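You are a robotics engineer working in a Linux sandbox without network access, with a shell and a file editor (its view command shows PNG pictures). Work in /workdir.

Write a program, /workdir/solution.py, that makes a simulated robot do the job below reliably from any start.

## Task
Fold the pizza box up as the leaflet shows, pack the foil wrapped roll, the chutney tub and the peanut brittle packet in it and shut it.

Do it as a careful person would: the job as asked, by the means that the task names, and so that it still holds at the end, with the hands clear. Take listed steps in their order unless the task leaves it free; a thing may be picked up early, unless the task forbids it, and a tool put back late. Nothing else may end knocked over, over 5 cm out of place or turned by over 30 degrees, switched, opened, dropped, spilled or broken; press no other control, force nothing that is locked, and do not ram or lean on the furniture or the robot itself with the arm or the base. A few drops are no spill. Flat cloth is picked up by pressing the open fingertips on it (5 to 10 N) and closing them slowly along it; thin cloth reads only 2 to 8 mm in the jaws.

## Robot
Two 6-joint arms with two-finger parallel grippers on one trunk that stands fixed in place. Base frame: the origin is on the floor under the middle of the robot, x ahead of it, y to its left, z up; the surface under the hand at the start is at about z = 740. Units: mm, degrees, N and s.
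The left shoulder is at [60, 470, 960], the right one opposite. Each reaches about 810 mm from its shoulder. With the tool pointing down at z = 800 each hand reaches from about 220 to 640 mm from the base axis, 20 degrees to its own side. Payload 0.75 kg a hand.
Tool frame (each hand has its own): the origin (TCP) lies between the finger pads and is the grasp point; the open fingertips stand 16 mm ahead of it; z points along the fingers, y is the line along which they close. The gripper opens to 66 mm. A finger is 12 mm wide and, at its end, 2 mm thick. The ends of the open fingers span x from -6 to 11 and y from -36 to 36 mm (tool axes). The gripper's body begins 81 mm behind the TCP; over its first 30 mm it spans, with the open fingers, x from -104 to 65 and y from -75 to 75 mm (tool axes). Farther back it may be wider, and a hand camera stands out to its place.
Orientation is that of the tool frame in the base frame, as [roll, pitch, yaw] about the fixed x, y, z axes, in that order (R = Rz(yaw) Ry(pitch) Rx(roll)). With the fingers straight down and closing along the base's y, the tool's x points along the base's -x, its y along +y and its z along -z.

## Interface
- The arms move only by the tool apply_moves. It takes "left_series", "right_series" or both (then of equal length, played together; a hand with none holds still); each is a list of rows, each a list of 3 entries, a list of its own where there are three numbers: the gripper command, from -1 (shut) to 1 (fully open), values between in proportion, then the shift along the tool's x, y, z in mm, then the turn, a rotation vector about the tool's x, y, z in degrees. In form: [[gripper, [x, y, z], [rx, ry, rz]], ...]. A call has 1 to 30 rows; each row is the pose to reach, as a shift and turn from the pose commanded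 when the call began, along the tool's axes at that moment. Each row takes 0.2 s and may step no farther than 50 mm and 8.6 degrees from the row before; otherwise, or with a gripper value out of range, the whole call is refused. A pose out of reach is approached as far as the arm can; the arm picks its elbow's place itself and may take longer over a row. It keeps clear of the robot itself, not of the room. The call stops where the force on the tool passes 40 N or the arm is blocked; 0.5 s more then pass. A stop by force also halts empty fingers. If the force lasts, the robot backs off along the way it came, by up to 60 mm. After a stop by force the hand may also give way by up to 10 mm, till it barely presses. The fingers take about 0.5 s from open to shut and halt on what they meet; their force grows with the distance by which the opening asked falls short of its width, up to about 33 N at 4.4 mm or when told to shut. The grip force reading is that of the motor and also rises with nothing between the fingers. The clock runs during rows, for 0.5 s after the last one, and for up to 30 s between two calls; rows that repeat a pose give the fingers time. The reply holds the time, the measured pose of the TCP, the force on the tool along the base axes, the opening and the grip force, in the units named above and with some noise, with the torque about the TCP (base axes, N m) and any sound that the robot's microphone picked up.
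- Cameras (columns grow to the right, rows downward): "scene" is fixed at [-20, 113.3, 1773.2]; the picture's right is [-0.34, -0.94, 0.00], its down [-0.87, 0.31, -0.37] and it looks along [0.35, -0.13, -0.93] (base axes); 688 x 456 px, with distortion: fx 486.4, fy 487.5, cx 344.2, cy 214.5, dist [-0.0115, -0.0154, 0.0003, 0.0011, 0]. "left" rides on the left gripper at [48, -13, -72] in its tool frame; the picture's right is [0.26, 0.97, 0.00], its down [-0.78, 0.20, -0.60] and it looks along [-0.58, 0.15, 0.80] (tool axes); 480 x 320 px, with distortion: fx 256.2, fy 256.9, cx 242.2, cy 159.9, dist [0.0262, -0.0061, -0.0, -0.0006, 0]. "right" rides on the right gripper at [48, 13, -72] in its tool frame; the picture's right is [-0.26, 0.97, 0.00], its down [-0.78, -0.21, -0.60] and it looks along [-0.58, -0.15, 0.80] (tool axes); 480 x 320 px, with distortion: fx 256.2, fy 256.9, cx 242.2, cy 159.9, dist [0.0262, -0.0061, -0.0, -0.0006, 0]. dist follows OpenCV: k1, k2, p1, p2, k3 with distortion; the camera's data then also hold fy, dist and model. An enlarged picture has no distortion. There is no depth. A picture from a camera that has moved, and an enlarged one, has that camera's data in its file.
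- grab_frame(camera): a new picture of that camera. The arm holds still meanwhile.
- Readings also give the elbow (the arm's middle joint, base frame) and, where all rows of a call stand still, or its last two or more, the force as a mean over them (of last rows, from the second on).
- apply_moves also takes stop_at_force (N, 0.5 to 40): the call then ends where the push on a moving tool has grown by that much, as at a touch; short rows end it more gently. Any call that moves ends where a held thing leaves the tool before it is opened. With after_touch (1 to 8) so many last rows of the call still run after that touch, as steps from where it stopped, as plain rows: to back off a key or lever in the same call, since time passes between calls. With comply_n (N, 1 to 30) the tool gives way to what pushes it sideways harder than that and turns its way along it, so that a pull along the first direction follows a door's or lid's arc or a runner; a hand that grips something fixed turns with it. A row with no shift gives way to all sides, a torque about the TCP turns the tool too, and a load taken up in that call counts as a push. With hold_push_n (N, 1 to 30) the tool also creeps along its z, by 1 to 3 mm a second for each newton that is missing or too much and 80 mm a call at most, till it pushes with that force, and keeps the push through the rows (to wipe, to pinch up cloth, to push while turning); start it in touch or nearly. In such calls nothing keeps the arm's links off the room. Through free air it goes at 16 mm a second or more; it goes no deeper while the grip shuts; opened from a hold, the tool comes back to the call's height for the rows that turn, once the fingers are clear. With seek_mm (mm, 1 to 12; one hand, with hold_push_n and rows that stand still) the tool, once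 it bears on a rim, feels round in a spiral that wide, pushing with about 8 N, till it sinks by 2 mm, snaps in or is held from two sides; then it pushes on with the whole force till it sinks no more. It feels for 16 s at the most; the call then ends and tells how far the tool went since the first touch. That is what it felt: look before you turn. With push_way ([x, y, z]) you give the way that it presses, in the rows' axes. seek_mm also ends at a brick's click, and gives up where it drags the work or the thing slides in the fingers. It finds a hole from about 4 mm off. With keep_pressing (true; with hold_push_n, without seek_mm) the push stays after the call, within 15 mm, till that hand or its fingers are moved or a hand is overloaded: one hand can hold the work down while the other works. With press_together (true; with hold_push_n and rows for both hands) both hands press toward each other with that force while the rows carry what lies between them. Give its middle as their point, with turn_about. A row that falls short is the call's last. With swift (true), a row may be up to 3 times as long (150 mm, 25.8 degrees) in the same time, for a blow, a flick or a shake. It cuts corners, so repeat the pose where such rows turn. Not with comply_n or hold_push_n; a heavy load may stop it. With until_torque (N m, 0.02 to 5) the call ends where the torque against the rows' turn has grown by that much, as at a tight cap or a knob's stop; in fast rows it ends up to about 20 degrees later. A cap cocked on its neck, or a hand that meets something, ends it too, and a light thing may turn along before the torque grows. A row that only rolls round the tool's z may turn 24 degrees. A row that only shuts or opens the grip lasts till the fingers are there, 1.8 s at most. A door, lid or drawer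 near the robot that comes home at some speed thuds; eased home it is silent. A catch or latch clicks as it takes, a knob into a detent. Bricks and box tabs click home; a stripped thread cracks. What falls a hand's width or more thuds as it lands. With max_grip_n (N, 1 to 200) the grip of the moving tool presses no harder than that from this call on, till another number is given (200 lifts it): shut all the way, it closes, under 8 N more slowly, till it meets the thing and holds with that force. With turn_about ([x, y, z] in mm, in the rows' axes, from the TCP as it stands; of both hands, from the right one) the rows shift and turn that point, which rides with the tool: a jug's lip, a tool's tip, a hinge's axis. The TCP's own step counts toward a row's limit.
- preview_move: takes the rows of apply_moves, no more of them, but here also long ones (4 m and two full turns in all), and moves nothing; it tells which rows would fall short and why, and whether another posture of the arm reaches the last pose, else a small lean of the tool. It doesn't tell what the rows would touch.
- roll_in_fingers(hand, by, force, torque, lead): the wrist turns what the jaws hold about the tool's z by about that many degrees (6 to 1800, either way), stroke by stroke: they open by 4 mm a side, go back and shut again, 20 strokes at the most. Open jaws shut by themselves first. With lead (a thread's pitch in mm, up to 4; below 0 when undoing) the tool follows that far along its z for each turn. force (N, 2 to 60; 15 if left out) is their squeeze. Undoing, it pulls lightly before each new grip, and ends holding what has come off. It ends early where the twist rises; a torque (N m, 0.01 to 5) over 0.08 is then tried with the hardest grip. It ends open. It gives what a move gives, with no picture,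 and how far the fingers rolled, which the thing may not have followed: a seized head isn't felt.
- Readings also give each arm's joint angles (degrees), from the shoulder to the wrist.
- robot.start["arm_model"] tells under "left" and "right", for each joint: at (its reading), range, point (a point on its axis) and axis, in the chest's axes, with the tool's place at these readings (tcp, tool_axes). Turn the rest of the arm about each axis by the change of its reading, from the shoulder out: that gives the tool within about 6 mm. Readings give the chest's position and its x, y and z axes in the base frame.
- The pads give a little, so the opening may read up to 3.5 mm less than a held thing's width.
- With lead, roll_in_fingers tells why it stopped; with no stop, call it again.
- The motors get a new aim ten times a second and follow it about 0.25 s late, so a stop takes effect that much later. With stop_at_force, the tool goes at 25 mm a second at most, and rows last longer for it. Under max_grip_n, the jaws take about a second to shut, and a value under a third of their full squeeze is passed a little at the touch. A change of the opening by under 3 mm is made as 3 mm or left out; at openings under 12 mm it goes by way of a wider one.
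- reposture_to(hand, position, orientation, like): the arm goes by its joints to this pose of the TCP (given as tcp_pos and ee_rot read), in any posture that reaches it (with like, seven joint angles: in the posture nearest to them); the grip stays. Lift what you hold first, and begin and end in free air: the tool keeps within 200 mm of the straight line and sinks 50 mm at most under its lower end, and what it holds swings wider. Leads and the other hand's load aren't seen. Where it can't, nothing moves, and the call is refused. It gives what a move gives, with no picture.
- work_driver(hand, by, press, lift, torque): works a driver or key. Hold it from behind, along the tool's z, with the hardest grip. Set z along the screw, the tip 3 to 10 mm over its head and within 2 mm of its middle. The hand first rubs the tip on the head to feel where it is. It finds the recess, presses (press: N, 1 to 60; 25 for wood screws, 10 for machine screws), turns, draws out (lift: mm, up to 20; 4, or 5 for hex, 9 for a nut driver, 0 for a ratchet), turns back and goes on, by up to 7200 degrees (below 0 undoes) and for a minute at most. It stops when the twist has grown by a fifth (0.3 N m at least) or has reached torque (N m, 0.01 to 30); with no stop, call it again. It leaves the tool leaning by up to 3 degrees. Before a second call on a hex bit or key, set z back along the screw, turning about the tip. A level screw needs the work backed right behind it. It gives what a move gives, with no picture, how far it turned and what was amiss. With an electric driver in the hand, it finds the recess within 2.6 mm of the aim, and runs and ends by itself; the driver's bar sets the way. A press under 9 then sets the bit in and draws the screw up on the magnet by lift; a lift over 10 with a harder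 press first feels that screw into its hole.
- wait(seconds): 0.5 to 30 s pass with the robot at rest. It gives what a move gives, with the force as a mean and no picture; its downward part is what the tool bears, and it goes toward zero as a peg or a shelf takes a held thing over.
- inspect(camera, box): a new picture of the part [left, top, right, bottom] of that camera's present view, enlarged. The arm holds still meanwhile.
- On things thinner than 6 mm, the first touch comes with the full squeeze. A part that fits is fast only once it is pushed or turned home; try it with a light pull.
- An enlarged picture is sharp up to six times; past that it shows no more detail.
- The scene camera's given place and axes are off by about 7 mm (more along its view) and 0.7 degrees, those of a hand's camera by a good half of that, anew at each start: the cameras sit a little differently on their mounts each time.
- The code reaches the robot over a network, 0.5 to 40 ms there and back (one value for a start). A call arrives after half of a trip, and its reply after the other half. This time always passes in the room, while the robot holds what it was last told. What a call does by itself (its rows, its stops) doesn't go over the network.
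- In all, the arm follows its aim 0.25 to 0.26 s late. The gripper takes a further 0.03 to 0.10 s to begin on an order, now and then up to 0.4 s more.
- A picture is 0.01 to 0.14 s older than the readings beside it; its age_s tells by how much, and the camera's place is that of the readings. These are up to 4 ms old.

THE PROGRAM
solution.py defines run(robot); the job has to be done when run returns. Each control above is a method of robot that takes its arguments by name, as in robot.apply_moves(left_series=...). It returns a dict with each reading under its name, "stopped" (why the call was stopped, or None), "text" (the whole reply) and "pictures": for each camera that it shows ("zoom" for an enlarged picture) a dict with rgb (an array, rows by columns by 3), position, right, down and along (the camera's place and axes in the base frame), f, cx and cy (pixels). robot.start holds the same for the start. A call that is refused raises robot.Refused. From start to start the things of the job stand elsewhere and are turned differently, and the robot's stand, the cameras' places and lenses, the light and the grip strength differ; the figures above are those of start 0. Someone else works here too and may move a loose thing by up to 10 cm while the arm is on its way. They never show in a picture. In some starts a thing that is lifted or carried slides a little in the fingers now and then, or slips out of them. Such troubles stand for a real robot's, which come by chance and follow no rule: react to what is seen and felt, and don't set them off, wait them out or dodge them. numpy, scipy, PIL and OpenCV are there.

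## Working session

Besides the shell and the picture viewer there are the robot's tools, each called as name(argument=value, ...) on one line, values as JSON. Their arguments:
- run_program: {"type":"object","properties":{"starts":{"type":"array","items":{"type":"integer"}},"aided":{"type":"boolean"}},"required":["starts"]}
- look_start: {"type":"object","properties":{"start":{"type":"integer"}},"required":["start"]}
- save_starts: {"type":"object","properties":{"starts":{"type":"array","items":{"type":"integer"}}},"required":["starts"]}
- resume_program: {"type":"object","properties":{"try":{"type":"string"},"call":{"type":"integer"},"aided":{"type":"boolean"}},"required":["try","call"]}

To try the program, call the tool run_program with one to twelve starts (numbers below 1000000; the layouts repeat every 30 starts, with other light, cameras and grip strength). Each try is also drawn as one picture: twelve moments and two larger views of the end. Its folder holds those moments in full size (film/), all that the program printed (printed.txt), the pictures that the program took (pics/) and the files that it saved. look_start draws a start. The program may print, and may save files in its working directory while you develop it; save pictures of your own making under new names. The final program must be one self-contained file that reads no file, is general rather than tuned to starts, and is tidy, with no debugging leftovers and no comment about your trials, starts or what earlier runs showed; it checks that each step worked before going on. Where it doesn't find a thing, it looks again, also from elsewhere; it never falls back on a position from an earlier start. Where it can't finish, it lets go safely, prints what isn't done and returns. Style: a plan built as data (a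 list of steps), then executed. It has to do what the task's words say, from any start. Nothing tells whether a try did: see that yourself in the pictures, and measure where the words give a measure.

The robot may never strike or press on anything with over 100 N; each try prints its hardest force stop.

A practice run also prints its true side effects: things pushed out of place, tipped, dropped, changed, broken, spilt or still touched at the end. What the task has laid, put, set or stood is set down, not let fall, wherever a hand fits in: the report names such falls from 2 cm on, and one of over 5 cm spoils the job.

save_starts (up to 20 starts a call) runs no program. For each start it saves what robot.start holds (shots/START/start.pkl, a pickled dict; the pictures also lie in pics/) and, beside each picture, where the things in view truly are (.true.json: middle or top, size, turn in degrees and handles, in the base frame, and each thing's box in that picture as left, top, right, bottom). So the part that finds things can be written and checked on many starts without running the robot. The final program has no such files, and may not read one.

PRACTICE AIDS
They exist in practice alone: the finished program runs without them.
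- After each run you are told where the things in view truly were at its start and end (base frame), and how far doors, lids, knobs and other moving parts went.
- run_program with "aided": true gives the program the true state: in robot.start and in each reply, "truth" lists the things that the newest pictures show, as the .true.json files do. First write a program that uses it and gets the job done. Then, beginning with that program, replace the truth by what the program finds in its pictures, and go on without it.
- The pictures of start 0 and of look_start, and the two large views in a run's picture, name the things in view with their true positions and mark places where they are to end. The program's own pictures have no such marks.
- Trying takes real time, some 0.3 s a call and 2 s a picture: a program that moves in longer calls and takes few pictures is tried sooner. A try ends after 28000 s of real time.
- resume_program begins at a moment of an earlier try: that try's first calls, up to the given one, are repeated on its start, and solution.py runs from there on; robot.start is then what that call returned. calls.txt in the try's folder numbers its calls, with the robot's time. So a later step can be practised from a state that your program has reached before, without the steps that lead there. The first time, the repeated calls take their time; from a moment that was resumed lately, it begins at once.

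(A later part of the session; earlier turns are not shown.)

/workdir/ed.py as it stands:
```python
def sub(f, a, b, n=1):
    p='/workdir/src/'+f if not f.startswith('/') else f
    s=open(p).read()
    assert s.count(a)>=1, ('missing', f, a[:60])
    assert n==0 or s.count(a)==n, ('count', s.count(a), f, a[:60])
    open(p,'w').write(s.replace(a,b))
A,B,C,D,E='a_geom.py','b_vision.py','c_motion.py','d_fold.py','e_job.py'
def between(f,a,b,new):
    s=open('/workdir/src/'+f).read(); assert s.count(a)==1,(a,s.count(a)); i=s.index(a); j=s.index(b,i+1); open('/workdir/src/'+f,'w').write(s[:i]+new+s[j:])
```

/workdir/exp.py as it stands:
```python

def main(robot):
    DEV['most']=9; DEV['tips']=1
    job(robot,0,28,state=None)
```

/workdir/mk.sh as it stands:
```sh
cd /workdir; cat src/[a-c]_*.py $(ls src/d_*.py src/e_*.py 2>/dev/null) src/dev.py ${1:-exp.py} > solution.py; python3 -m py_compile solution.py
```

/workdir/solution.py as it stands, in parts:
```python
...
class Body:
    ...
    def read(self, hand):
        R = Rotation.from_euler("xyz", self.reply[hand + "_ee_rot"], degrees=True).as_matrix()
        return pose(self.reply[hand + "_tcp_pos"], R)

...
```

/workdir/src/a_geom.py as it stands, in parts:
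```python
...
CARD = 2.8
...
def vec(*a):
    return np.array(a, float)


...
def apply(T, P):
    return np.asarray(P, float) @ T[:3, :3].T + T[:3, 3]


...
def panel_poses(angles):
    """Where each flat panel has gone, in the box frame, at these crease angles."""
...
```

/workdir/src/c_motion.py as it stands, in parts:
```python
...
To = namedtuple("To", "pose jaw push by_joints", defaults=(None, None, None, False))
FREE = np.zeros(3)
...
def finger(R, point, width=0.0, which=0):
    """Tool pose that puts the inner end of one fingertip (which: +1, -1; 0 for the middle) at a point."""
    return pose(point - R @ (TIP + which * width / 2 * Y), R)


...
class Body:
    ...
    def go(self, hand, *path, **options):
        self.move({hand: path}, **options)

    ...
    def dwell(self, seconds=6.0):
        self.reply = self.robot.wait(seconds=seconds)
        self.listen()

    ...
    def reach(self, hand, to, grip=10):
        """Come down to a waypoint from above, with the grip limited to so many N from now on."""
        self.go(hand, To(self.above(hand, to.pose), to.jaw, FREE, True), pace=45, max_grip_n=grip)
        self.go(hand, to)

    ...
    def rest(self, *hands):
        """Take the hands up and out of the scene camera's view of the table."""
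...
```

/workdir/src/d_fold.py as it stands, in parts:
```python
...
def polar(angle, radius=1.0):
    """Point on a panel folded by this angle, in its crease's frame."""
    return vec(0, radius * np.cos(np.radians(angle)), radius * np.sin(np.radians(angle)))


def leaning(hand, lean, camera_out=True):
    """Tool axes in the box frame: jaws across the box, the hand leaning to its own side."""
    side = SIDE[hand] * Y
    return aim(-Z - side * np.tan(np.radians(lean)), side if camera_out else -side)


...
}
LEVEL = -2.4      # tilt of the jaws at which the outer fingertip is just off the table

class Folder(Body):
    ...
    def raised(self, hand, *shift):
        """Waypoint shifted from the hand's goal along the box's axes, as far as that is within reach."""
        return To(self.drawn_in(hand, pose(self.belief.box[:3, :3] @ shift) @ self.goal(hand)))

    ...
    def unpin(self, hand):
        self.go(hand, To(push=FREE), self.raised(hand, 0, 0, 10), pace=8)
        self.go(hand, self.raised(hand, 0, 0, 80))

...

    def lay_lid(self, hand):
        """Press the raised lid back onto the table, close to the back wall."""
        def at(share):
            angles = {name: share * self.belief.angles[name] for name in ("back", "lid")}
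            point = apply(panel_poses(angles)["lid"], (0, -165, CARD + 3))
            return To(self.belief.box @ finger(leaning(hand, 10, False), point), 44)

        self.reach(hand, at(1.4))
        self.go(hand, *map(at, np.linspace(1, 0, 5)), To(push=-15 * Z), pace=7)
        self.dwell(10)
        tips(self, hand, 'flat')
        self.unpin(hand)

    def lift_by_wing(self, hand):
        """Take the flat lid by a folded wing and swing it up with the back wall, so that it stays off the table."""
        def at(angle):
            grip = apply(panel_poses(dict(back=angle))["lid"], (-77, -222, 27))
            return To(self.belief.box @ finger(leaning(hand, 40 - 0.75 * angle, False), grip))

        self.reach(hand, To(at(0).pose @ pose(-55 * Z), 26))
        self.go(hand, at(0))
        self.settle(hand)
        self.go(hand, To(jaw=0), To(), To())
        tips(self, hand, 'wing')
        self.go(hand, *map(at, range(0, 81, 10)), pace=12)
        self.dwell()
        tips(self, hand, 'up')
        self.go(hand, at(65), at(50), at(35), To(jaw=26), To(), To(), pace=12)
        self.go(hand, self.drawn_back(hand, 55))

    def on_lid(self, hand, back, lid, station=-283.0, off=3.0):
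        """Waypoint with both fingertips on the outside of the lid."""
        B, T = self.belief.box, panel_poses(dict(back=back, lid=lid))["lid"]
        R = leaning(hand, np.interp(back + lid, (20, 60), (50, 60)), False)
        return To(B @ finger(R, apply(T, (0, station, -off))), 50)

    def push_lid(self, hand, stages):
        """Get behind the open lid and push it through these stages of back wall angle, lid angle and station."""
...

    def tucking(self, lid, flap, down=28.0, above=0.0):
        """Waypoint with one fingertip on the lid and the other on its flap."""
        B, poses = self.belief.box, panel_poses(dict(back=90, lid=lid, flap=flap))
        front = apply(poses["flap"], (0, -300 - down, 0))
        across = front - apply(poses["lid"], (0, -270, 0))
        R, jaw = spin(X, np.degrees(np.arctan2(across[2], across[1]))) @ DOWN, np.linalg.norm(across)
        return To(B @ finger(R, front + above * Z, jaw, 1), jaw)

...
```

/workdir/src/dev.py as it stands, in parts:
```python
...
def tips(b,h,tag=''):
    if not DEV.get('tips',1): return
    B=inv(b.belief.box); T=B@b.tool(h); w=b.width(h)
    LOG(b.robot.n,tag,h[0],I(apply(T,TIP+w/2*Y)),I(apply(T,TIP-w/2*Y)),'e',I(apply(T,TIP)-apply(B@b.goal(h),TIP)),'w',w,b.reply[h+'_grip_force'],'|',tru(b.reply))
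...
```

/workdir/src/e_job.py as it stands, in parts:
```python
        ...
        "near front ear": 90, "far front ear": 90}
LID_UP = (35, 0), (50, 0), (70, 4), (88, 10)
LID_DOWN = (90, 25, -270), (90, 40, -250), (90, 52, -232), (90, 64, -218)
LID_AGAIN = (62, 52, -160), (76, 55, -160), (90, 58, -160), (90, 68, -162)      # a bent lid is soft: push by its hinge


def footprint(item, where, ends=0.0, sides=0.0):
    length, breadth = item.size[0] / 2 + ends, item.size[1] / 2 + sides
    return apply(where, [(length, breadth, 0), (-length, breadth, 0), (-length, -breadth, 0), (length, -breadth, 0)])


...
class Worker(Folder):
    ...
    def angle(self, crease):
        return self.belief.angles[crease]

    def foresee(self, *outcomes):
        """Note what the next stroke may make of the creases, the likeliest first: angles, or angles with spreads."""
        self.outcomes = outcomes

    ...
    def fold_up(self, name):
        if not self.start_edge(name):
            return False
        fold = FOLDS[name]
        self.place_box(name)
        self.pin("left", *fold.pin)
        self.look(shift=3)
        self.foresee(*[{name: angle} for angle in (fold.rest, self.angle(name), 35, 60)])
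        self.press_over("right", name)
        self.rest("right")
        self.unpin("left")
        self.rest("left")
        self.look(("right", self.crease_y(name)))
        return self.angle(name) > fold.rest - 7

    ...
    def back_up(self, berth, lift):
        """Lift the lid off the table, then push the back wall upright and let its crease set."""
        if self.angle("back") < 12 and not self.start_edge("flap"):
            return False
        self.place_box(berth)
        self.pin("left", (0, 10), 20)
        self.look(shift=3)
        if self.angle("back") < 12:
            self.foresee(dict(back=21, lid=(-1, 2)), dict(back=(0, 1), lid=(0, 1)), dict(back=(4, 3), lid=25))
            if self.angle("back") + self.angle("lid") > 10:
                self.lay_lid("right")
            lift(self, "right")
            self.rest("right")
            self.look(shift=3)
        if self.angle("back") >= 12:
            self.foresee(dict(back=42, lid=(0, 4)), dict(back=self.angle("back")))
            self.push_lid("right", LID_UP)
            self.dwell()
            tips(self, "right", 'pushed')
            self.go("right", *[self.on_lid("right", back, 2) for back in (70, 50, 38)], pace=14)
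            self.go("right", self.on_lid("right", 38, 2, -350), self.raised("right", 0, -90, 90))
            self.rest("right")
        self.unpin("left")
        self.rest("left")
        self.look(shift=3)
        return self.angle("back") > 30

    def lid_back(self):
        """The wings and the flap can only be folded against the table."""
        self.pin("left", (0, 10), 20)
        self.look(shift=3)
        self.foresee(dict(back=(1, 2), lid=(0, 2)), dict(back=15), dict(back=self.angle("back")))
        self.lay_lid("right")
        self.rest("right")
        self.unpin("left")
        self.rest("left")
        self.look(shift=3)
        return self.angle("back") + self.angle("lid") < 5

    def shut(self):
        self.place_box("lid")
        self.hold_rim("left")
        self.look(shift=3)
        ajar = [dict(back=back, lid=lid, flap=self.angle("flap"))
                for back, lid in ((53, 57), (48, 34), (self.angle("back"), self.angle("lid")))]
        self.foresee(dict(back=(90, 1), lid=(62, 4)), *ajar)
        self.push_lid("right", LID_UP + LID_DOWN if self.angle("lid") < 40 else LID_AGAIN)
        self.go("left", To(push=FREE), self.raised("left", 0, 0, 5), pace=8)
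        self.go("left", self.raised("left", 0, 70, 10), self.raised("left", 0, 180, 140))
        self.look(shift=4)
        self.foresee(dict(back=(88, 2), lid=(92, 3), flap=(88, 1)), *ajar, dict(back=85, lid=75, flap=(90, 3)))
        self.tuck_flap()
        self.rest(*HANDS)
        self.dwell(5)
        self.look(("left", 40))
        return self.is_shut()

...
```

```bash
cd /workdir && cat src/c_motion.py && sed -n 1,135p src/dev.py | grep -n "def tips" -A28
```

```text
# ---------------------------------------------------------------- the robot

# A waypoint: tool pose, jaw opening, push of the fingertips (N); None keeps what was.
To = namedtuple("To", "pose jaw push by_joints", defaults=(None, None, None, False))
FREE = np.zeros(3)
ASIDE = {"left": pose((270, 500, 1000), DOWN), "right": pose((270, -560, 1000), DOWN)}
WORKING_PLACE = np.array(list(product(range(260, 501, 60), range(-380, 381, 76), (TABLE, TABLE + 50))))
SIDE = {"left": 1, "right": -1}
OTHER = {"left": "right", "right": "left"}
HULL = np.array([(x, y, z) for xs, ys, zs in (((-20, 20), (-78, 78), (-72, -100)), ((58,), (-25, 25), (-68, -92)),
                                              ((-104,), (-22, 22), (-100, -150)))
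                 for x in xs for y in ys for z in zs], float)      # corners of the gripper's body


def finger(R, point, width=0.0, which=0):
    """Tool pose that puts the inner end of one fingertip (which: +1, -1; 0 for the middle) at a point."""
    return pose(point - R @ (TIP + which * width / 2 * Y), R)


class Arm:
    """What one arm has been told."""

    def __init__(self, chain, q):
        self.chain, self.jaw = chain, JAW
        self.restart(q)
        self.halted(q)

    def restart(self, q):
        """Go on from where the arm stands."""
        self.wanted, self.push, self.way, self.trim = q, FREE, np.zeros(6), np.zeros(6)
        self.aim = q - self.chain.lag(q, FREE)[0]

    def halted(self, q):
        """After a stop the robot commands what holds the arm where it is; that is known only roughly."""
        self.sent, self.rough = self.chain.forward(q - self.chain.lag(q, FREE)[0])[0], True

    def command(self, q, push):
        """The pose to ask for so that the joints come to q in spite of load and friction."""
        give, friction = self.chain.lag(q, push)
        self.way = np.clip(self.way + (q - give - self.aim) / 0.15, -1, 1)
        self.wanted, self.push, self.aim = q, push, q - give
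        return self.chain.forward(self.aim + friction * self.way + self.trim)[0]


class Body:
    """The robot, driven in true coordinates."""

    def __init__(self, robot):
        self.robot, self.reply = robot, robot.start
        chest = np.array(robot.start["chest position"], float)
        self.chains = {h: Chain(robot.start["arm_model"][h], chest) for h in HANDS}
        self.arms = {h: Arm(self.chains[h], self.q(h)) for h in HANDS}
        self.mounts = {h: inv(View(h, robot.start["pictures"][h]).given) @ self.read(h) for h in HANDS}
        for hand in HANDS:
            self.confirm(hand)
        self.belief = Belief(self.chains)
        self.overview = View("scene", robot.start["pictures"]["scene"])
        self.leaflet, self.heard = np.zeros((0, 2)), ""
        self.rests = {h: self.resting_pose(h) for h in HANDS}

    def q(self, hand):
        return np.array(self.reply[hand + "_joint angles"], float)[Chain.USED]

    def read(self, hand):
        R = Rotation.from_euler("xyz", self.reply[hand + "_ee_rot"], degrees=True).as_matrix()
        return pose(self.reply[hand + "_tcp_pos"], R)

    def tool(self, hand):
        return self.belief.correction(hand, self.q(hand)) @ self.read(hand)

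    def goal(self, hand):
        q = self.arms[hand].wanted
        return self.belief.correction(hand, q) @ self.chains[hand].forward(q)[0]

    def miss(self, hand):
        """How far the fingertips stand from where they are to be."""
        return apply(self.tool(hand), TIP) - apply(self.goal(hand), TIP)

    def width(self, hand):
        return self.reply[hand + "_grip_width"]

    def posture(self, hand, goal):
        """Joint readings for a goal in the elbow-up posture, or None."""
        q = self.belief.joints_for(hand, goal, self.chains[hand].natural(goal))
        if q is not None:
            q[5] = (q[5] + 180) % 360 - 180
        return q

    def leaflet_foot(self, low, high):
        """The least x that the leaflet takes up between these y."""
        x, y = self.leaflet.T
        return x[(y > low) & (y < high)].min(initial=1000.0)

    def roomy(self, goal):
        """Whether the gripper's body is clear of the table, the robot's plate and shoulders and the leaning leaflet."""
        return all(z > TABLE + 28 and (x > 188 or z > 842) and np.hypot(x - 60, abs(y) - 470) > 140
                   and x < self.leaflet_foot(y - 30, y + 30) + (z - TABLE) / 2 - 10 for x, y, z in apply(goal, HULL))

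    def can(self, hand, *goals):
        """Whether the hand can go through these poses."""
        if not all(map(self.roomy, goals)):
            return False
        q = self.posture(hand, goals[0])
        for goal in goals[1:]:
            if self.chains[hand].margin(q) > 4:
                q = self.belief.joints_for(hand, goal, q)
        return self.chains[hand].margin(q) > 4

    def rows(self, hand, path, pace):
        """Waypoints cut into steps of (joint readings, opening, push)."""
        arm, rows = self.arms[hand], []
        here, q, jaw, push = self.goal(hand), arm.wanted, arm.jaw, arm.push
        for to in path:
            goal, new_jaw, new_push = (old if new is None else new for old, new in zip((here, jaw, push), to))
            far, turn = gap(here, goal)
            far = max(far, np.linalg.norm(new_push - push))
            if to.by_joints:
                arm.trim = np.zeros(6)
                end = self.posture(hand, goal)
                n = 1 if end is None else int(max(far / pace, np.abs(end - q).max() / 5, turn / 5)) + 1
                steps = [end] if end is None else list(np.linspace(q, end, n + 1)[1:])
            else:
                n, steps = int(max(far / pace, turn / min(6, pace / 2))) + 1, []
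                for i in range(n):
                    steps.append(q if q is None else self.belief.joints_for(hand, blend(here, goal, (i + 1) / n), q))
                    q = steps[-1]
            if min(map(arm.chain.margin, steps)) < 0:
                raise OutOfReach(f"the {hand} hand cannot reach {goal[:3, 3].round()}", self.homeward(hand, goal))
            shares = np.arange(1, n + 1) / n
            rows += [(step, jaw + (new_jaw - jaw) * t, push + (new_push - push) * t) for step, t in zip(steps, shares)]
            here, q, jaw, push = goal, steps[-1], new_jaw, new_push
        return rows

    def move(self, paths, pace=30.0, carrying=False, **options):
        """Run the hands' waypoints together. Unless a thing is being carried, card that slips from between the
        fingers is no reason to stop."""
        for h, path in paths.items():
            if path[0].by_joints and self.arms[h].rough:
                self.confirm(h)
        plans = {h: self.rows(h, path, pace) for h, path in paths.items()}
        watch(self, plans)
        still = {h: (arm.sent, arm.jaw) for h, arm in self.arms.items()}
        rows = []
        for i in range(max(map(len, plans.values()))):
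            steps = {h: plan[min(i, len(plan) - 1)] for h, plan in plans.items()}
            rows.append({**still, **{h: (self.arms[h].command(q, push), jaw) for h, (q, jaw, push) in steps.items()}})
        hands, slips = list(plans), 0
        while rows:
            rows = self.in_small_steps(rows)
            done = self.send(hands, rows[:30], options)
            stopped = self.reply["stopped"]
            if stopped:
                hands, slips = HANDS, slips + 1
                for h, arm in self.arms.items():
                    arm.halted(self.q(h))
                if carrying or slips > 8 or "left the tool" not in stopped:
                    for h, arm in self.arms.items():
                        arm.restart(self.q(h))
                    if "out of reach" in stopped:
                        raise OutOfReach(stopped.split(";")[0], X if "robot's body" in stopped else FREE)
                    raise Trouble(stopped.split(";")[0])
            rows = rows[done:]

    def confirm(self, hand):
        """In free air, make the robot's commanded pose exactly the one on record."""
        arm = self.arms[hand]
        turn = Rotation.from_matrix(arm.sent[:3, :3]).as_euler("xyz", degrees=True)
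        self.reply = self.robot.reposture_to(hand=hand, position=arm.sent[:3, 3].tolist(), orientation=turn.tolist(),
                                             like=self.reply[hand + "_joint angles"])
        arm.rough = False

    def in_small_steps(self, rows):
        last, steps = {h: arm.sent for h, arm in self.arms.items()}, []
        for row in rows:
            n = int(max(np.max(np.divide(gap(last[h], row[h][0]), (48, 8.3))) for h in HANDS)) + 1
            steps += [{h: (blend(last[h], row[h][0], (k + 1) / n), row[h][1]) for h in HANDS} for k in range(n)]
            last = {h: row[h][0] for h in HANDS}
        return steps

    def send(self, hands, rows, options):
        """One call of rows; gives how many of them were run."""
        series = {}
        for h in hands:
            arm, series[h + "_series"] = self.arms[h], []
            back = inv(arm.sent)
            for row in rows:
                arm.sent, arm.jaw = row[h]
                step = back @ arm.sent
                grip = float(np.clip(2 * arm.jaw / JAW - 1, -1, 1))
                series[h + "_series"].append([grip, step[:3, 3].tolist(), np.degrees(rotvec(step[:3, :3])).tolist()])
        self.reply = self.robot.apply_moves(**series, **options)
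        self.listen()
        short = re.search(r"\w+ hand out of reach.*", self.reply["text"])
        if short and not self.reply["stopped"]:
            self.reply["stopped"] = short[0]
        if not self.reply["stopped"]:
            return len(rows)
        row = re.search(r"row (\d+)", self.reply["stopped"])
        return int(row[1]) - 1 if row else len(rows) - 1

    def go(self, hand, *path, **options):
        self.move({hand: path}, **options)

    def listen(self):
        self.heard += " ".join(re.findall(r"heard:.*", self.reply["text"]))

    def dwell(self, seconds=6.0):
        self.reply = self.robot.wait(seconds=seconds)
        self.listen()

    def homeward(self, hand, goal):
        return unit((self.chains[hand].points[1] - goal[:3, 3]) * (1, 1, 0))

    def drawn_in(self, hand, goal):
        """A pose shifted toward the shoulder as far as it takes to reach it."""
        options = (pose(shift * self.homeward(hand, goal)) @ goal for shift in range(0, 100, 5))
        return next((T for T in options if self.chains[hand].margin(self.posture(hand, T)) > 1), goal)

    def above(self, hand, goal):
        return self.drawn_in(hand, pose(max(0, TABLE + 160 - goal[2, 3]) * Z) @ goal)

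    def reach(self, hand, to, grip=10):
        """Come down to a waypoint from above, with the grip limited to so many N from now on."""
        self.go(hand, To(self.above(hand, to.pose), to.jaw, FREE, True), pace=45, max_grip_n=grip)
        self.go(hand, to)

    def hidden_by(self, hand, goal):
        """The share of the working place that an arm hides from the scene camera."""
        eye, (tool, joints, _) = self.overview.given[:3, 3], self.chains[hand].forward(self.posture(hand, goal))
        links, girths = np.linspace(joints[[1, 2, 4]], [joints[2], joints[4], tool[:3, 3]], 12), (40, 55, 85)
        return np.mean([np.any(np.linalg.norm(np.cross(links - eye, unit(point - eye)), axis=2) < girths)
                        for point in WORKING_PLACE])

    def resting_pose(self, hand):
        """A pose beside the working place, swung out or raised if the arm would be in the scene camera's way."""
        options = []
        for swing, rise in product(range(0, 76, 15), (0, 100)):
            goal = hinge(self.chains[hand].points[1], SIDE[hand] * Z, swing) @ pose(rise * Z) @ ASIDE[hand]
            options.append((self.hidden_by(hand, goal) + (swing + rise) / 1500, goal))
        return min(options, key=lambda option: option[0])[1]

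    def is_resting(self, hand):
        return gap(self.goal(hand), self.rests[hand])[0] <= 30

    def rest(self, *hands):
        """Take the hands up and out of the scene camera's view of the table."""
        paths = {}
        for hand in hands:
            if not self.is_resting(hand):
                here = self.goal(hand)
                up = self.above(hand, pose(max(0, TABLE + 150 - here[2, 3]) * SIDE[hand] * Y / 2) @ here)
                paths[hand] = To(up, None, FREE), To(self.rests[hand], JAW, FREE, True)
        if paths:
            self.move(paths, pace=45)

    def view_from(self, hand, target, R, nearest=200):
        """A picture of a point by a hand's camera, with about these tool axes, from as near as may be; or None."""
        back = np.cross(target - self.chains[hand].points[1], Z)
        for lean, distance in product((0, 12, -12, 24, -24, 36), range(nearest, 400, 30)):
            axes = spin(back, lean) @ R
            goal = pose(target - axes @ (vec(48, 0, -72) + distance * vec(-0.42, 0, 0.91)), axes)
            if goal[2, 3] > TABLE + 95 and self.can(hand, goal):
                try:
                    self.reach(hand, To(goal, JAW))
                except OutOfReach:
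                    pass        # the view from where the hand has got to serves as well
                return self.picture(hand)
        return None

    def settle(self, hand, within=1.2, **options):
        """Work against friction until the hand stands at its goal."""
        arm = self.arms[hand]
        for _ in range(3):
            if np.linalg.norm(self.miss(hand)) < within:
                break
            miss = np.clip(arm.wanted - self.q(hand), -1.5, 1.5)
            arm.trim = np.clip(arm.trim + 0.8 * miss, -0.8, 0.8)
            arm.way = np.where(np.abs(miss) > 0.15, np.sign(miss), arm.way)
            self.go(hand, To(), **options)

    def picture(self, camera):
        view = View(camera, self.robot.grab_frame(camera=camera)["pictures"][camera])
        if camera != "scene":
            view.q, view.width = self.q(camera), self.width(camera)
        return view

    def enlarged(self, points, margin=10):
        """An enlarged scene picture that holds these points."""
        uv = self.overview.pixels(apply(inv(self.belief.eye(self.overview)), points))
        size = self.overview.rgb.shape[1::-1]
        box = np.r_[np.clip(uv.min(0) - margin, 0, np.subtract(size, 40)), np.clip(uv.max(0) + margin, 40, size)]
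        return View("scene", self.robot.inspect(camera="scene", box=[int(b) for b in box])["pictures"]["zoom"])
107:def tips(b,h,tag=''):
108-    if not DEV.get('tips',1): return
109-    B=inv(b.belief.box); T=B@b.tool(h); w=b.width(h)
110-    LOG(b.robot.n,tag,h[0],I(apply(T,TIP+w/2*Y)),I(apply(T,TIP-w/2*Y)),'e',I(apply(T,TIP)-apply(B@b.goal(h),TIP)),'w',w,b.reply[h+'_grip_force'],'|',tru(b.reply))
111-def _boxpts(x0,x1,y0,y1,z0,z1,st=9):
112-    g=[np.linspace(a,b,max(2,int(abs(b-a)/st)+1)) for a,b in((x0,x1),(y0,y1),(z0,z1))]
113-    P=np.array(np.meshgrid(*g)).reshape(3,-1).T
114-    return P[(np.isin(P[:,0],(x0,x1)))|(np.isin(P[:,1],(y0,y1)))|(np.isin(P[:,2],(z0,z1)))]
115-_HB=np.vstack([_boxpts(-20,20,-78,78,-100,-72),_boxpts(20,60,-25,25,-92,-66),_boxpts(-104,-40,-22,22,-150,-100),_boxpts(-35,35,-35,35,-200,-100)])
116-def hand_pts(T,w):
117-    F=[]
118-    for z in np.arange(16,-73,-8):
119-        hx=np.interp(z,(-45,16),(27,5)); t=np.interp(z,(-45,16),(21,2.5))
120-        F+=[(x+2.5*(z>0),s*(w/2+y),z) for s in(1,-1) for x in(-hx,0,hx) for y in(0,t)]
121-    return apply(T,np.vstack([F,_HB]))
122-def arm_pts(b,h,q,w):
123-    T,pts,_=b.chains[h].forward(q); C=b.belief.correction(h,q)
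124-    return hand_pts(C@T,w),np.linspace(pts[2],pts[4],14)
125-def clear_(b,st):
126-    (a,fa),(c,fc)=[arm_pts(b,h,*st[h]) for h in HANDS]; ta=cKDTree(a)
127-    return min(ta.query(c)[0].min(),ta.query(fc)[0].min()-30,cKDTree(c).query(fa)[0].min()-30)
128-def watch(b,plans):
129-    if not DEV.get('watch',1): return
130-    n=max(map(len,plans.values())); worst=(99,0)
131-    for i in sorted(set(range(0,n,2))|{n-1}):
132-        st={h:(a.wanted,a.jaw) for h,a in b.arms.items()}
133-        st.update({h:p[min(i,len(p)-1)][:2] for h,p in plans.items()})
134-        if np.linalg.norm(b.chains['left'].forward(st['left'][0])[0][:3,3]-b.chains['right'].forward(st['right'][0])[0][:3,3])<330: worst=min(worst,(clear_(b,st),i))
135-    if worst[0]<DEV.get('clear',9): LOG('   CLEAR',b.robot.n+1,'%.0f at %d/%d'%(*worst,n))
```

```bash
cd /workdir && cp -r src bak/src143 && PYTHONPATH=. python3 - <<'EOF'
from ed import *
between(D, '    def lay_lid(self, hand):', '    def lift_by_wing(self, hand):', '''    def lay_lid(self, hand):
        """Push the raised lid back by its end, then press it onto the table close to the back wall."""
        def at(share, station=-265, off=3):
            angles = {name: share * self.belief.angles[name] for name in ("back", "lid")}
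            point = apply(panel_poses(angles)["lid"], (0, station, CARD + off))
            return To(self.belief.box @ finger(leaning(hand, 0, False), point), 44)

        self.reach(hand, at(1, off=35))
        self.go(hand, *map(at, np.linspace(1, 0, 7)), pace=10)
        tips(self, hand, 'end')
        self.go(hand, at(0, -165, 6), at(0, -165), To(push=-15 * Z), pace=8)
        self.dwell(10)
        tips(self, hand, 'flat')
        self.unpin(hand)

''')
sub(E, '''LID_UP = (35, 0), (50, 0), (70, 4), (88, 10)
LID_DOWN = (90, 25, -270), (90, 40, -250), (90, 52, -232), (90, 64, -218)
LID_AGAIN = (62, 52, -160), (76, 55, -160), (90, 58, -160), (90, 68, -162)      # a bent lid is soft: push by its hinge
''', '''# Pushing the lid from behind: the back wall's angle, the lid's, and the station of the fingers. The nearer they are to
# the lid's crease, the less that gives way instead of the back wall's.
BACK_UP = (35, 0, -283), (50, 0, -283), (66, 0, -240), (78, 0, -195), (90, 0, -157)
LID_DOWN = ((35, 0, -283), (50, 0, -283), (70, 4, -283), (88, 10, -283),
            (90, 25, -270), (90, 40, -250), (90, 52, -232), (90, 64, -218))
LID_AGAIN = (62, 52, -160), (76, 55, -160), (90, 58, -160), (90, 68, -162)
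''')
sub(E, '''            self.push_lid("right", LID_UP)
            self.dwell()
            tips(self, "right", 'pushed')
            self.go("right", *[self.on_lid("right", back, 2) for back in (70, 50, 38)], pace=14)
''', '''            self.push_lid("right", BACK_UP)
            self.dwell()
            tips(self, "right", 'pushed')
            self.go("right", *[self.on_lid("right", *stage) for stage in BACK_UP[:0:-1] + ((38, 2),)], pace=14)
''')
sub(E, 'LID_UP + LID_DOWN if', 'LID_DOWN if')
sub(E, '''        self.foresee(dict(back=(1, 2), lid=(0, 2)), dict(back=15), dict(back=self.angle("back")))
''', '''        self.foresee(dict(back=(1, 2), lid=(0, 2)), dict(back=15), dict(back=self.angle("back")))
''')
sub(E, 'return self.angle("back") + self.angle("lid") < 5', 'return self.angle("back") + self.angle("lid") < 8')
sub(E, 'self.foresee(dict(back=42, lid=(0, 4)), dict(back=self.angle("back")))', 'self.foresee(dict(back=42, lid=(2, 5)), dict(back=self.angle("back")))')
EOF
cat x.sh; sh x.sh 17 19 143_start212/s17 9 1; ls runs/143_start212/*.pkl | head -50 | tr '\n' ' '
```

```text
# usage: x.sh first last [state] [most] [tips]
cd /workdir; S=None; [ -n "$3" ] && [ "$3" != "-" ] && S="'$3'"
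printf "\ndef main(robot):\n    DEV['most']=${4:-1}; DEV['tips']=${5:-1}\n    job(robot,$1,$2,state=$S)\n" > exp.py; sh mk.sh
runs/143_start212/cal11.pkl runs/143_start212/cal121.pkl runs/143_start212/cal124.pkl runs/143_start212/cal127.pkl runs/143_start212/cal133.pkl runs/143_start212/cal136.pkl runs/143_start212/cal139.pkl runs/143_start212/cal14.pkl runs/143_start212/cal18.pkl runs/143_start212/cal21.pkl runs/143_start212/cal24.pkl runs/143_start212/cal8.pkl runs/143_start212/calls.pkl runs/143_start212/look106.pkl runs/143_start212/look118.pkl runs/143_start212/look141.pkl runs/143_start212/look156.pkl runs/143_start212/look166.pkl runs/143_start212/look182.pkl runs/143_start212/look200.pkl runs/143_start212/look216.pkl runs/143_start212/look220.pkl runs/143_start212/look240.pkl runs/143_start212/look253.pkl runs/143_start212/look26.pkl runs/143_start212/look271.pkl runs/143_start212/look290.pkl runs/143_start212/look309.pkl runs/143_start212/look321.pkl runs/143_start212/look340.pkl runs/143_start212/look358.pkl runs/143_start212/look376.pkl runs/143_start212/look387.pkl runs/143_start212/look391.pkl runs/143_start212/look414.pkl runs/143_start212/look418.pkl runs/143_start212/look445.pkl runs/143_start212/look449.pkl runs/143_start212/look473.pkl runs/143_start212/look477.pkl runs/143_start212/look491.pkl runs/143_start212/look5.pkl runs/143_start212/look514.pkl runs/143_start212/look518.pkl runs/143_start212/look532.pkl runs/143_start212/look537.pkl runs/143_start212/look580.pkl runs/143_start212/look608.pkl runs/143_start212/look622.pkl runs/143_start212/look638.pkl 
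```

resume_program(try="143_start212", call=622, aided=true)

```text
start 212: the program ran to its end; ended at 1817 s after 176 calls; force stops 1, the hardest at 40 N; side effects: none; picture: runs/144_start212/film.png
truly, at the start (base frame, mm): pizza box middle [301.0, -276.0, 741.0], turned 173.0 degrees; foil wrapped roll middle [419.0, 8.0, 752.0], turned -118.0 degrees; pizza box inside top [301.0, -278.0, 743.0], turned 173.0 degrees; chutney tub middle [257.0, 2.0, 752.0], turned -86.0 degrees; peanut brittle packet middle [300.0, 86.0, 749.0], turned 60.0 degrees; pizza box front wall middle [314.0, -165.0, 741.0], turned to -0.0 degrees (shut 90.0, open 0.0); pizza box left side middle [408.0, -289.0, 741.0], turned to -0.0 degrees (shut 90.0, open 0.0); pizza box left front ear middle [420.0, -177.0, 741.0], turned to -0.0 degrees (shut 90.0, open 0.0); pizza box wall top middle [317.0, -136.0, 741.0], turned to -0.0 degrees (shut 90.0, open 0.0); pizza box inner wall middle [321.0, -108.0, 741.0], turned to -0.0 degrees (shut 90.0, open 0.0); pizza box right side middle [195.0, -264.0, 741.0], turned to -0.0 degrees (shut 90.0, open 0.0); pizza box back wall middle [288.0, -388.0, 741.0], turned to -0.0 degrees (shut 90.0, open 0.0); pizza box right front ear middle [208.0, -152.0, 741.0], turned to -0.0 degrees (shut 90.0, open 0.0); pizza box left back ear middle [395.0, -400.0, 741.0], turned to 0.0 degrees (shut 90.0, open 0.0); pizza box lid middle [276.0, -494.0, 741.0], turned to 0.0 degrees (shut 90.0, open 0.0); pizza box left lid wing middle [372.0, -509.0, 741.0], turned to 0.0 degrees (shut 90.0, open 0.0)
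truly, at the end (base frame, mm): pizza box middle [385.0, 62.0, 741.0], turned -180.0 degrees; foil wrapped roll middle [419.0, 214.0, 752.0], turned 180.0 degrees; pizza box inside top [385.0, 60.0, 743.0], turned -180.0 degrees; chutney tub middle [280.0, 215.0, 752.0], turned -85.0 degrees; peanut brittle packet middle [537.0, 208.0, 749.0], turned 1.0 degrees; pizza box wall top middle [384.0, 145.0, 794.0], turned to 74.0 degrees (shut 90.0, open 0.0); pizza box front wall middle [384.0, 149.0, 767.0], turned to 89.7 degrees (shut 90.0, open 0.0); pizza box inner wall middle [384.0, 142.0, 769.0], turned to 104.9 degrees (shut 90.0, open 0.0)
truly, parts that move: pizza box front wall turns from 90 (shut) to 0 (open) degrees: -0 at the start, -0.2 to 90.6 on the way, 89.7 at the end; pizza box left side turns from 90 (shut) to 0 (open) degrees: -0 at the start, -0 to 141.4 on the way, 88.5 at the end; pizza box left front ear turns from 90 (shut) to 0 (open) degrees: -0 at the start, -14 to 143.9 on the way, 89.6 at the end; pizza box wall top turns from 90 (shut) to 0 (open) degrees: -0 at the start, -0.6 to 88.8 on the way, 74 at the end; pizza box inner wall turns from 90 (shut) to 0 (open) degrees: -0 at the start, -0 to 142.7 on the way, 104.9 at the end; pizza box right side turns from 90 (shut) to 0 (open) degrees: -0 at the start, -0 to 139.9 on the way, 88.5 at the end; pizza box back wall turns from 90 (shut) to 0 (open) degrees: -0 at the start, -1.1 to 78.6 on the way, 1.4 at the end; pizza box right front ear turns from 90 (shut) to 0 (open) degrees: -0 at the start, -10.9 to 143.4 on the way, 89.6 at the end
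```

```bash
cd /workdir && cut -c1-220 runs/144_start212/log.txt | head -70
```

```text
== 17.1 fold the back wall up (call 622, 0s)
630 grip 51.9 r -1,-299,1 -1,-344,-2 e -1,-4,-1 w 45.0 10.0 | 385,58,742 -1 t0 ns=89 fs=89 inner=92 nbe=78 fbe=77 
631 19 46.2 r 1,-298,2 0,-339,16 e 0,-5,-1 w 43.4 11.3 | 385,60,742 0 t0 flap=23 
639 look 99/94 377,67,0 e-8,1,0 ns=89 fs=90 front=90/89 top=90/87 inner=90/92 nfe=90/90 ffe=90/90 nbe=85 fbe=85 flap=7
645 grip 51.4 r -1,-294,1 -1,-343,-1 e -1,-2,-2 w 48.9 12.0 | 386,64,742 0 t0 flap=7 
646 29 46.7 r 0,-298,2 0,-335,23 e 0,-5,-2 w 43.7 8.1 | flap=43 
654 look 98/92 377,70,1 e-9,1,1 flap=19
657 pin l -32,11,3 28,10,3 e -2,0,-3 w 59.5 0.0 | 386,69,741 0 t0 front=89 top=87 nfe=90 ffe=90 
658 look 99 377,70,1 e-9,1,1 ns=89/89 fs=91/89 nbe=85/78 fbe=85/77
664 under r -2,-283,48 -2,-329,2 e -2,-1,0 w 65.5 0.1 | flap=19 
666 flap r 0,-310,49 0,-311,47 e 0,4,2 w 2.1 20.2 | lid=6 flap=33 
668 up r -4,-190,206 -4,-192,206 e -4,3,-2 w 2.1 21.0 | 384,68,742 0 t1 top=78 inner=101 lid=22 nbe=85 fbe=85 flap=25 
672 look 54 43 29 77 376,70,0 e-8,2,0 top=90/78 inner=90/101 back=15/16 lid=15/14 nbe=85/83 fbe=85/83
676 pushed r 27,-95,70 -24,-94,70 e 2,-3,-1 w 51.0 0.1 | 384,68,741 0 t0 back=77 lid=28 nbe=88 fbe=88 
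677 pushed r 28,-94,70 -23,-93,70 e 3,-2,-2 w 51.0 0.0 | lid=26 
684 look 75 35 376,69,0 e-9,1,0 back=35
== 18.1 lay the lid back on the table (call 684, 1539s)
687 pin l -32,10,3 28,10,3 e -2,0,-3 w 59.5 0.6 | 385,68,741 0 t0 back=35 lid=15 nbe=84 fbe=84 
688 look 74 376,69,0 e-9,1,0 back=35/35
692 end r 39,-297,5 -6,-298,5 e 17,-33,0 w 45.0 0.1 | 395,83,741 1 t0 lid=23 flap=71 
STOP 693 stopped in row 4 (left hand): the force on the tool passed its limit at 40 N (the readings are from after the 
TROUBLE 693 stopped in row 4 (left hand): the force on the tool passed its limit at 40 N (the readings are from after the stop)
699 look 66 68 82 79 59 47 398,108,-0 e-10,0,-0 back=11
== 18.2 lay the lid back on the table (call 699, 1583s)
703 pin l -33,11,3 27,11,3 e -3,1,-3 w 59.5 0.0 | 407,108,741 0 t0 back=6 lid=20 
704 look 63 398,108,-0 e-9,0,-0 back=10/6 lid=15/20
709 end r 22,-265,6 -23,-265,6 e -1,0,0 w 45.0 0.1 | lid=2 flap=35 
711 flat r 20,-166,1 -25,-165,1 e -2,-1,-5 w 45.0 0.3 | back=0 lid=-0 
719 look 98 75 68 398,109,-0 e-9,1,-0 back=2 lid=3
== 19.1 fold the near wing in (call 719, 1642s)
729 look 98 376,63,-0 e-9,2,1 top=90/76 inner=90/103
737 grip 51.6 r -119,-242,-1 -72,-242,1 e -2,-2,-1 w 47.8 10.8 | 384,60,744 -1 t1 inner=103 
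738 18 47.1 r -116,-241,16 -72,-241,1 e -3,-1,-1 w 46.5 12.1 | 384,60,744 0 t1 nw=25 
746 look 98/86 382,63,-0 e-8,1,-0 nw=9
756 grip 50.8 r -118,-242,-1 -71,-242,1 e -1,-2,-2 w 46.8 11.4 | 389,61,744 0 t2 nw=8 
757 32 44.2 r -108,-241,23 -74,-241,2 e -4,-1,-2 w 39.8 3.9 | 391,62,744 0 t1 nw=41 
765 look 97/84 387,65,0 e-9,1,0 nw=18
773 look 98 376,63,0 e-9,2,0
776 pin l -11,-190,4 35,-191,4 e -3,-1,-2 w 45.5 0.0 | 385,62,744 0 t1 top=74 nw=18 
777 look 49 377,60,-1 e-8,-2,-1 back=2/1 lid=4/0 nw=18/18 flap=19/34
783 start r -117,-251,3 -51,-251,7 e 0,1,-1 w 66.0 0.7 | 
785 over r -51,-248,13 -15,-248,16 e -3,4,-1 w 36.1 1.6 | nw=161 
798 look 97/84 80/73 97/73 97/73 376,63,1 e-9,1,1 nw=96
DONE call 798
END sim 1817.0 real 201 cpu 9
```

```bash
cd /workdir && PYTHONPATH=. python3 - <<'EOF'
from ed import *
between(D, '    def lay_lid(self, hand):', '    def lift_by_wing(self, hand):', '''    def lay_lid(self, hand):
        """Come down in front of the raised lid, swing it back by its end and press it flat close to the back wall."""
        def at(angle, radius=175, above=4):
            point = vec(0, -86.5, CARD + above) + polar(180 - angle, radius)
            return To(self.belief.box @ finger(leaning(hand, 10, False), point), 44)

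        self.reach(hand, at(84, above=90))
        self.go(hand, *map(at, range(84, -1, -12)), pace=14)
        tips(self, hand, 'end')
        self.go(hand, at(0, 78, 7), at(0, 78), To(push=-15 * Z), pace=8)
        self.dwell(10)
        tips(self, hand, 'flat')
        self.unpin(hand)

''')
sub(D, '''    def tucking(self, lid, flap, down=28.0, above=0.0):''', '''    def stand_back(self, hand):
        """Push the lid up, then the back wall itself against the ears, and let its crease set."""
        B = self.belief.box
        self.push_lid(hand, LID_UP)
        self.go(hand, To(B @ finger(leaning(hand, 50, False), vec(0, -88, 44)), push=5 * B[:3, 1]), pace=8)
        self.dwell()
        tips(self, hand, 'upright')
        self.go(hand, To(push=FREE), *[self.on_lid(hand, *stage) for stage in LID_UP[::-1]], pace=14)
        self.go(hand, self.on_lid(hand, 35, 0, -350), self.raised(hand, 0, -90, 90))

    def tucking(self, lid, flap, down=28.0, above=0.0):''')
between(E, '# Pushing the lid from behind:', '\n\ndef footprint', '')
sub(D, '''LEVEL = -2.4 ''', '''# Pushing the lid from behind: the back wall's angle, the lid's, and the station of the fingers. The nearer they are to
# the lid's crease, the less that gives way instead of the back wall's.
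LID_UP = (35, 0, -283), (50, 0, -283), (66, 0, -240), (78, 0, -195), (88, 0, -157)
LID_DOWN = ((35, 0, -283), (50, 0, -283), (70, 4, -283), (88, 10, -283),
            (90, 25, -270), (90, 40, -250), (90, 52, -232), (90, 64, -218))
LID_AGAIN = (62, 52, -160), (76, 55, -160), (90, 58, -160), (90, 68, -162)
LEVEL = -2.4 ''')
between(E, '            self.foresee(dict(back=42, lid=(2, 5))', '            self.rest("right")\n        self.unpin("left")', '''            self.foresee(dict(back=42, lid=(0, 4)), dict(back=42, lid=(14, 4)), dict(back=self.angle("back")))
            self.stand_back("right")
''')
EOF
sed -n '/^TRAY/,/^def footprint/p' src/e_job.py; sed -n '/def back_up/,/def shut/p' src/e_job.py; sh x.sh 17 19 143_start212/s17 9 1
```

```text
TRAY = {"near side": 89.5, "far side": 89.5, "front": 89.5, "top": 90, "inner": 90,
        "near front ear": 90, "far front ear": 90}


def footprint(item, where, ends=0.0, sides=0.0):
    def back_up(self, berth, lift):
        """Lift the lid off the table, then push the back wall upright and let its crease set."""
        if self.angle("back") < 12 and not self.start_edge("flap"):
            return False
        self.place_box(berth)
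        self.pin("left", (0, 10), 20)
        self.look(shift=3)
        if self.angle("back") < 12:
            self.foresee(dict(back=21, lid=(-1, 2)), dict(back=(0, 1), lid=(0, 1)), dict(back=(4, 3), lid=25))
            if self.angle("back") + self.angle("lid") > 10:
                self.lay_lid("right")
            lift(self, "right")
            self.rest("right")
            self.look(shift=3)
        if self.angle("back") >= 12:
            self.foresee(dict(back=42, lid=(0, 4)), dict(back=42, lid=(14, 4)), dict(back=self.angle("back")))
            self.stand_back("right")
            self.rest("right")
        self.unpin("left")
        self.rest("left")
        self.look(shift=3)
        return self.angle("back") > 30

    def lid_back(self):
        """The wings and the flap can only be folded against the table."""
        self.pin("left", (0, 10), 20)
        self.look(shift=3)
        self.foresee(dict(back=(1, 2), lid=(0, 2)), dict(back=15), dict(back=self.angle("back")))
        self.lay_lid("right")
        self.rest("right")
        self.unpin("left")
        self.rest("left")
        self.look(shift=3)
        return self.angle("back") + self.angle("lid") < 8

    def shut(self):
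```

resume_program(try="143_start212", call=622, aided=true)

```text
start 212: the program ran to its end; ended at 1762 s after 153 calls; force stops 0; side effects: none; picture: runs/145_start212/film.png
truly, at the start (base frame, mm): pizza box middle [301.0, -276.0, 741.0], turned 173.0 degrees; foil wrapped roll middle [419.0, 8.0, 752.0], turned -118.0 degrees; pizza box inside top [301.0, -278.0, 743.0], turned 173.0 degrees; chutney tub middle [257.0, 2.0, 752.0], turned -86.0 degrees; peanut brittle packet middle [300.0, 86.0, 749.0], turned 60.0 degrees; pizza box front wall middle [314.0, -165.0, 741.0], turned to -0.0 degrees (shut 90.0, open 0.0); pizza box left side middle [408.0, -289.0, 741.0], turned to -0.0 degrees (shut 90.0, open 0.0); pizza box left front ear middle [420.0, -177.0, 741.0], turned to -0.0 degrees (shut 90.0, open 0.0); pizza box wall top middle [317.0, -136.0, 741.0], turned to -0.0 degrees (shut 90.0, open 0.0); pizza box inner wall middle [321.0, -108.0, 741.0], turned to -0.0 degrees (shut 90.0, open 0.0); pizza box right side middle [195.0, -264.0, 741.0], turned to -0.0 degrees (shut 90.0, open 0.0); pizza box back wall middle [288.0, -388.0, 741.0], turned to -0.0 degrees (shut 90.0, open 0.0); pizza box right front ear middle [208.0, -152.0, 741.0], turned to -0.0 degrees (shut 90.0, open 0.0); pizza box left back ear middle [395.0, -400.0, 741.0], turned to 0.0 degrees (shut 90.0, open 0.0); pizza box lid middle [276.0, -494.0, 741.0], turned to 0.0 degrees (shut 90.0, open 0.0); pizza box left lid wing middle [372.0, -509.0, 741.0], turned to 0.0 degrees (shut 90.0, open 0.0)
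truly, at the end (base frame, mm): pizza box middle [384.0, 59.0, 741.0], turned 179.0 degrees; foil wrapped roll middle [419.0, 207.0, 752.0], turned 180.0 degrees; pizza box inside top [384.0, 58.0, 743.0], turned 179.0 degrees; chutney tub middle [280.0, 215.0, 752.0], turned -85.0 degrees; peanut brittle packet middle [537.0, 208.0, 749.0], turned 1.0 degrees; pizza box wall top middle [385.0, 143.0, 793.0], turned to 76.0 degrees (shut 90.0, open 0.0); pizza box front wall middle [385.0, 146.0, 767.0], turned to 89.6 degrees (shut 90.0, open 0.0); pizza box inner wall middle [385.0, 139.0, 769.0], turned to 102.9 degrees (shut 90.0, open 0.0)
truly, parts that move: pizza box front wall turns from 90 (shut) to 0 (open) degrees: -0 at the start, -0 to 89.7 on the way, 89.6 at the end; pizza box left side turns from 90 (shut) to 0 (open) degrees: -0 at the start, -0 to 89.2 on the way, 88.6 at the end; pizza box left front ear turns from 90 (shut) to 0 (open) degrees: -0 at the start, -0 to 90.1 on the way, 89.6 at the end; pizza box wall top turns from 90 (shut) to 0 (open) degrees: -0 at the start, -0 to 87.4 on the way, 76 at the end; pizza box inner wall turns from 90 (shut) to 0 (open) degrees: -0 at the start, -0 to 102.9 on the way, 102.9 at the end; pizza box right side turns from 90 (shut) to 0 (open) degrees: -0 at the start, -0 to 89.2 on the way, 88.6 at the end; pizza box back wall turns from 90 (shut) to 0 (open) degrees: -0 at the start, -0 to 90.5 on the way, 1.3 at the end; pizza box right front ear turns from 90 (shut) to 0 (open) degrees: -0 at the start, -0 to 90 on the way, 89.6 at the end
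```

```bash
cd /workdir && cut -c1-200 runs/145_start212/log.txt | sed -n '9,40p'
```

```text
660 look 99 375,73,1 e-9,2,1 ns=89/89 fs=91/89 nbe=85/78 fbe=85/77
666 under r 0,-285,47 0,-331,1 e 0,-4,-1 w 64.7 0.1 | flap=18 
668 flap r -1,-312,46 -1,-313,45 e -1,2,0 w 2.1 19.9 | 383,71,741 0 t0 lid=5 flap=33 
670 up r -1,-192,205 -1,-194,205 e -1,1,-3 w 2.1 19.9 | 383,69,742 0 t0 top=78 inner=101 lid=22 nbe=85 fbe=85 flap=26 
674 look 57 42 29 75 374,72,1 e-9,2,1 top=90/78 inner=90/101 back=14/15 lid=14/13 nbe=85/83 fbe=85/83
678 pushed r 27,-95,70 -24,-95,70 e 1,-2,-1 w 51.0 0.1 | 382,70,741 0 t0 back=77 lid=29 nbe=88 fbe=88 
680 upright r 29,-90,46 -23,-90,46 e 3,-2,2 w 51.2 0.8 | 383,71,741 0 t0 back=90 lid=19 
687 look 35 72 31 374,72,0 e-9,2,0 back=42
== 18.1 lay the lid back on the table (call 687, 1542s)
690 pin l -32,11,3 28,11,3 e -2,1,-3 w 59.5 0.1 | 383,70,741 0 t0 back=42 lid=16 nbe=85 fbe=85 
691 look 72 374,72,0 e-9,2,0 back=42/42 lid=15/16
695 end r 22,-261,5 -23,-261,5 e -1,1,-2 w 45.0 0.1 | lid=1 flap=19 
697 flat r 20,-167,2 -25,-167,2 e -2,-3,-5 w 45.0 0.2 | back=0 nbe=83 fbe=83 
705 look 98 60 38 38 375,71,0 e-8,1,0 back=1 lid=3
== 19.1 fold the near wing in (call 705, 1601s)
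712 grip 51.6 r -125,-241,-2 -77,-240,1 e -7,-1,-1 w 48.1 10.8 | 383,69,743 -1 t1 
713 18 47.4 r -120,-240,16 -75,-239,1 e -7,0,-1 w 46.8 12.3 | 386,69,743 -2 t1 nw=24 
721 look 96/82 383,72,-1 e-9,2,-0 nw=8
730 grip 50.9 r -118,-243,-1 -67,-243,1 e 1,-3,-2 w 51.0 11.4 | 391,70,744 -1 t1 nw=8 
731 31 48.6 r -108,-242,24 -72,-242,2 e -1,-2,-2 w 42.4 4.1 | 392,70,744 -1 t1 nw=41 
739 look 88/84 389,74,-0 e-9,1,1 nw=18
749 look 96 375,61,-0 e-9,2,1
752 pin l -9,-191,4 35,-192,4 e -2,-2,-2 w 44.5 0.1 | 384,59,744 -1 t2 top=76 inner=103 nw=18 
753 look 48 377,57,-1 e-7,-2,-0 back=1/1 lid=3/0 nw=18/18 flap=18/19
760 start r -118,-253,4 -54,-253,8 e -2,-1,0 w 64.2 1.9 | 
762 over r -53,-250,15 -16,-250,17 e -4,2,0 w 36.9 1.8 | nw=158 
775 look 97/89 80/80 97/78 97/78 375,61,-0 e-9,2,1 nw=93
DONE call 775
END sim 1761.7 real 178 cpu 7
```

```bash
cd /workdir && cp -r src bak/src145 && sh x.sh 0 28 - 9 1 && python3 -c "import ast;ast.parse(open('solution.py').read())"
```

```text
(no output)
```

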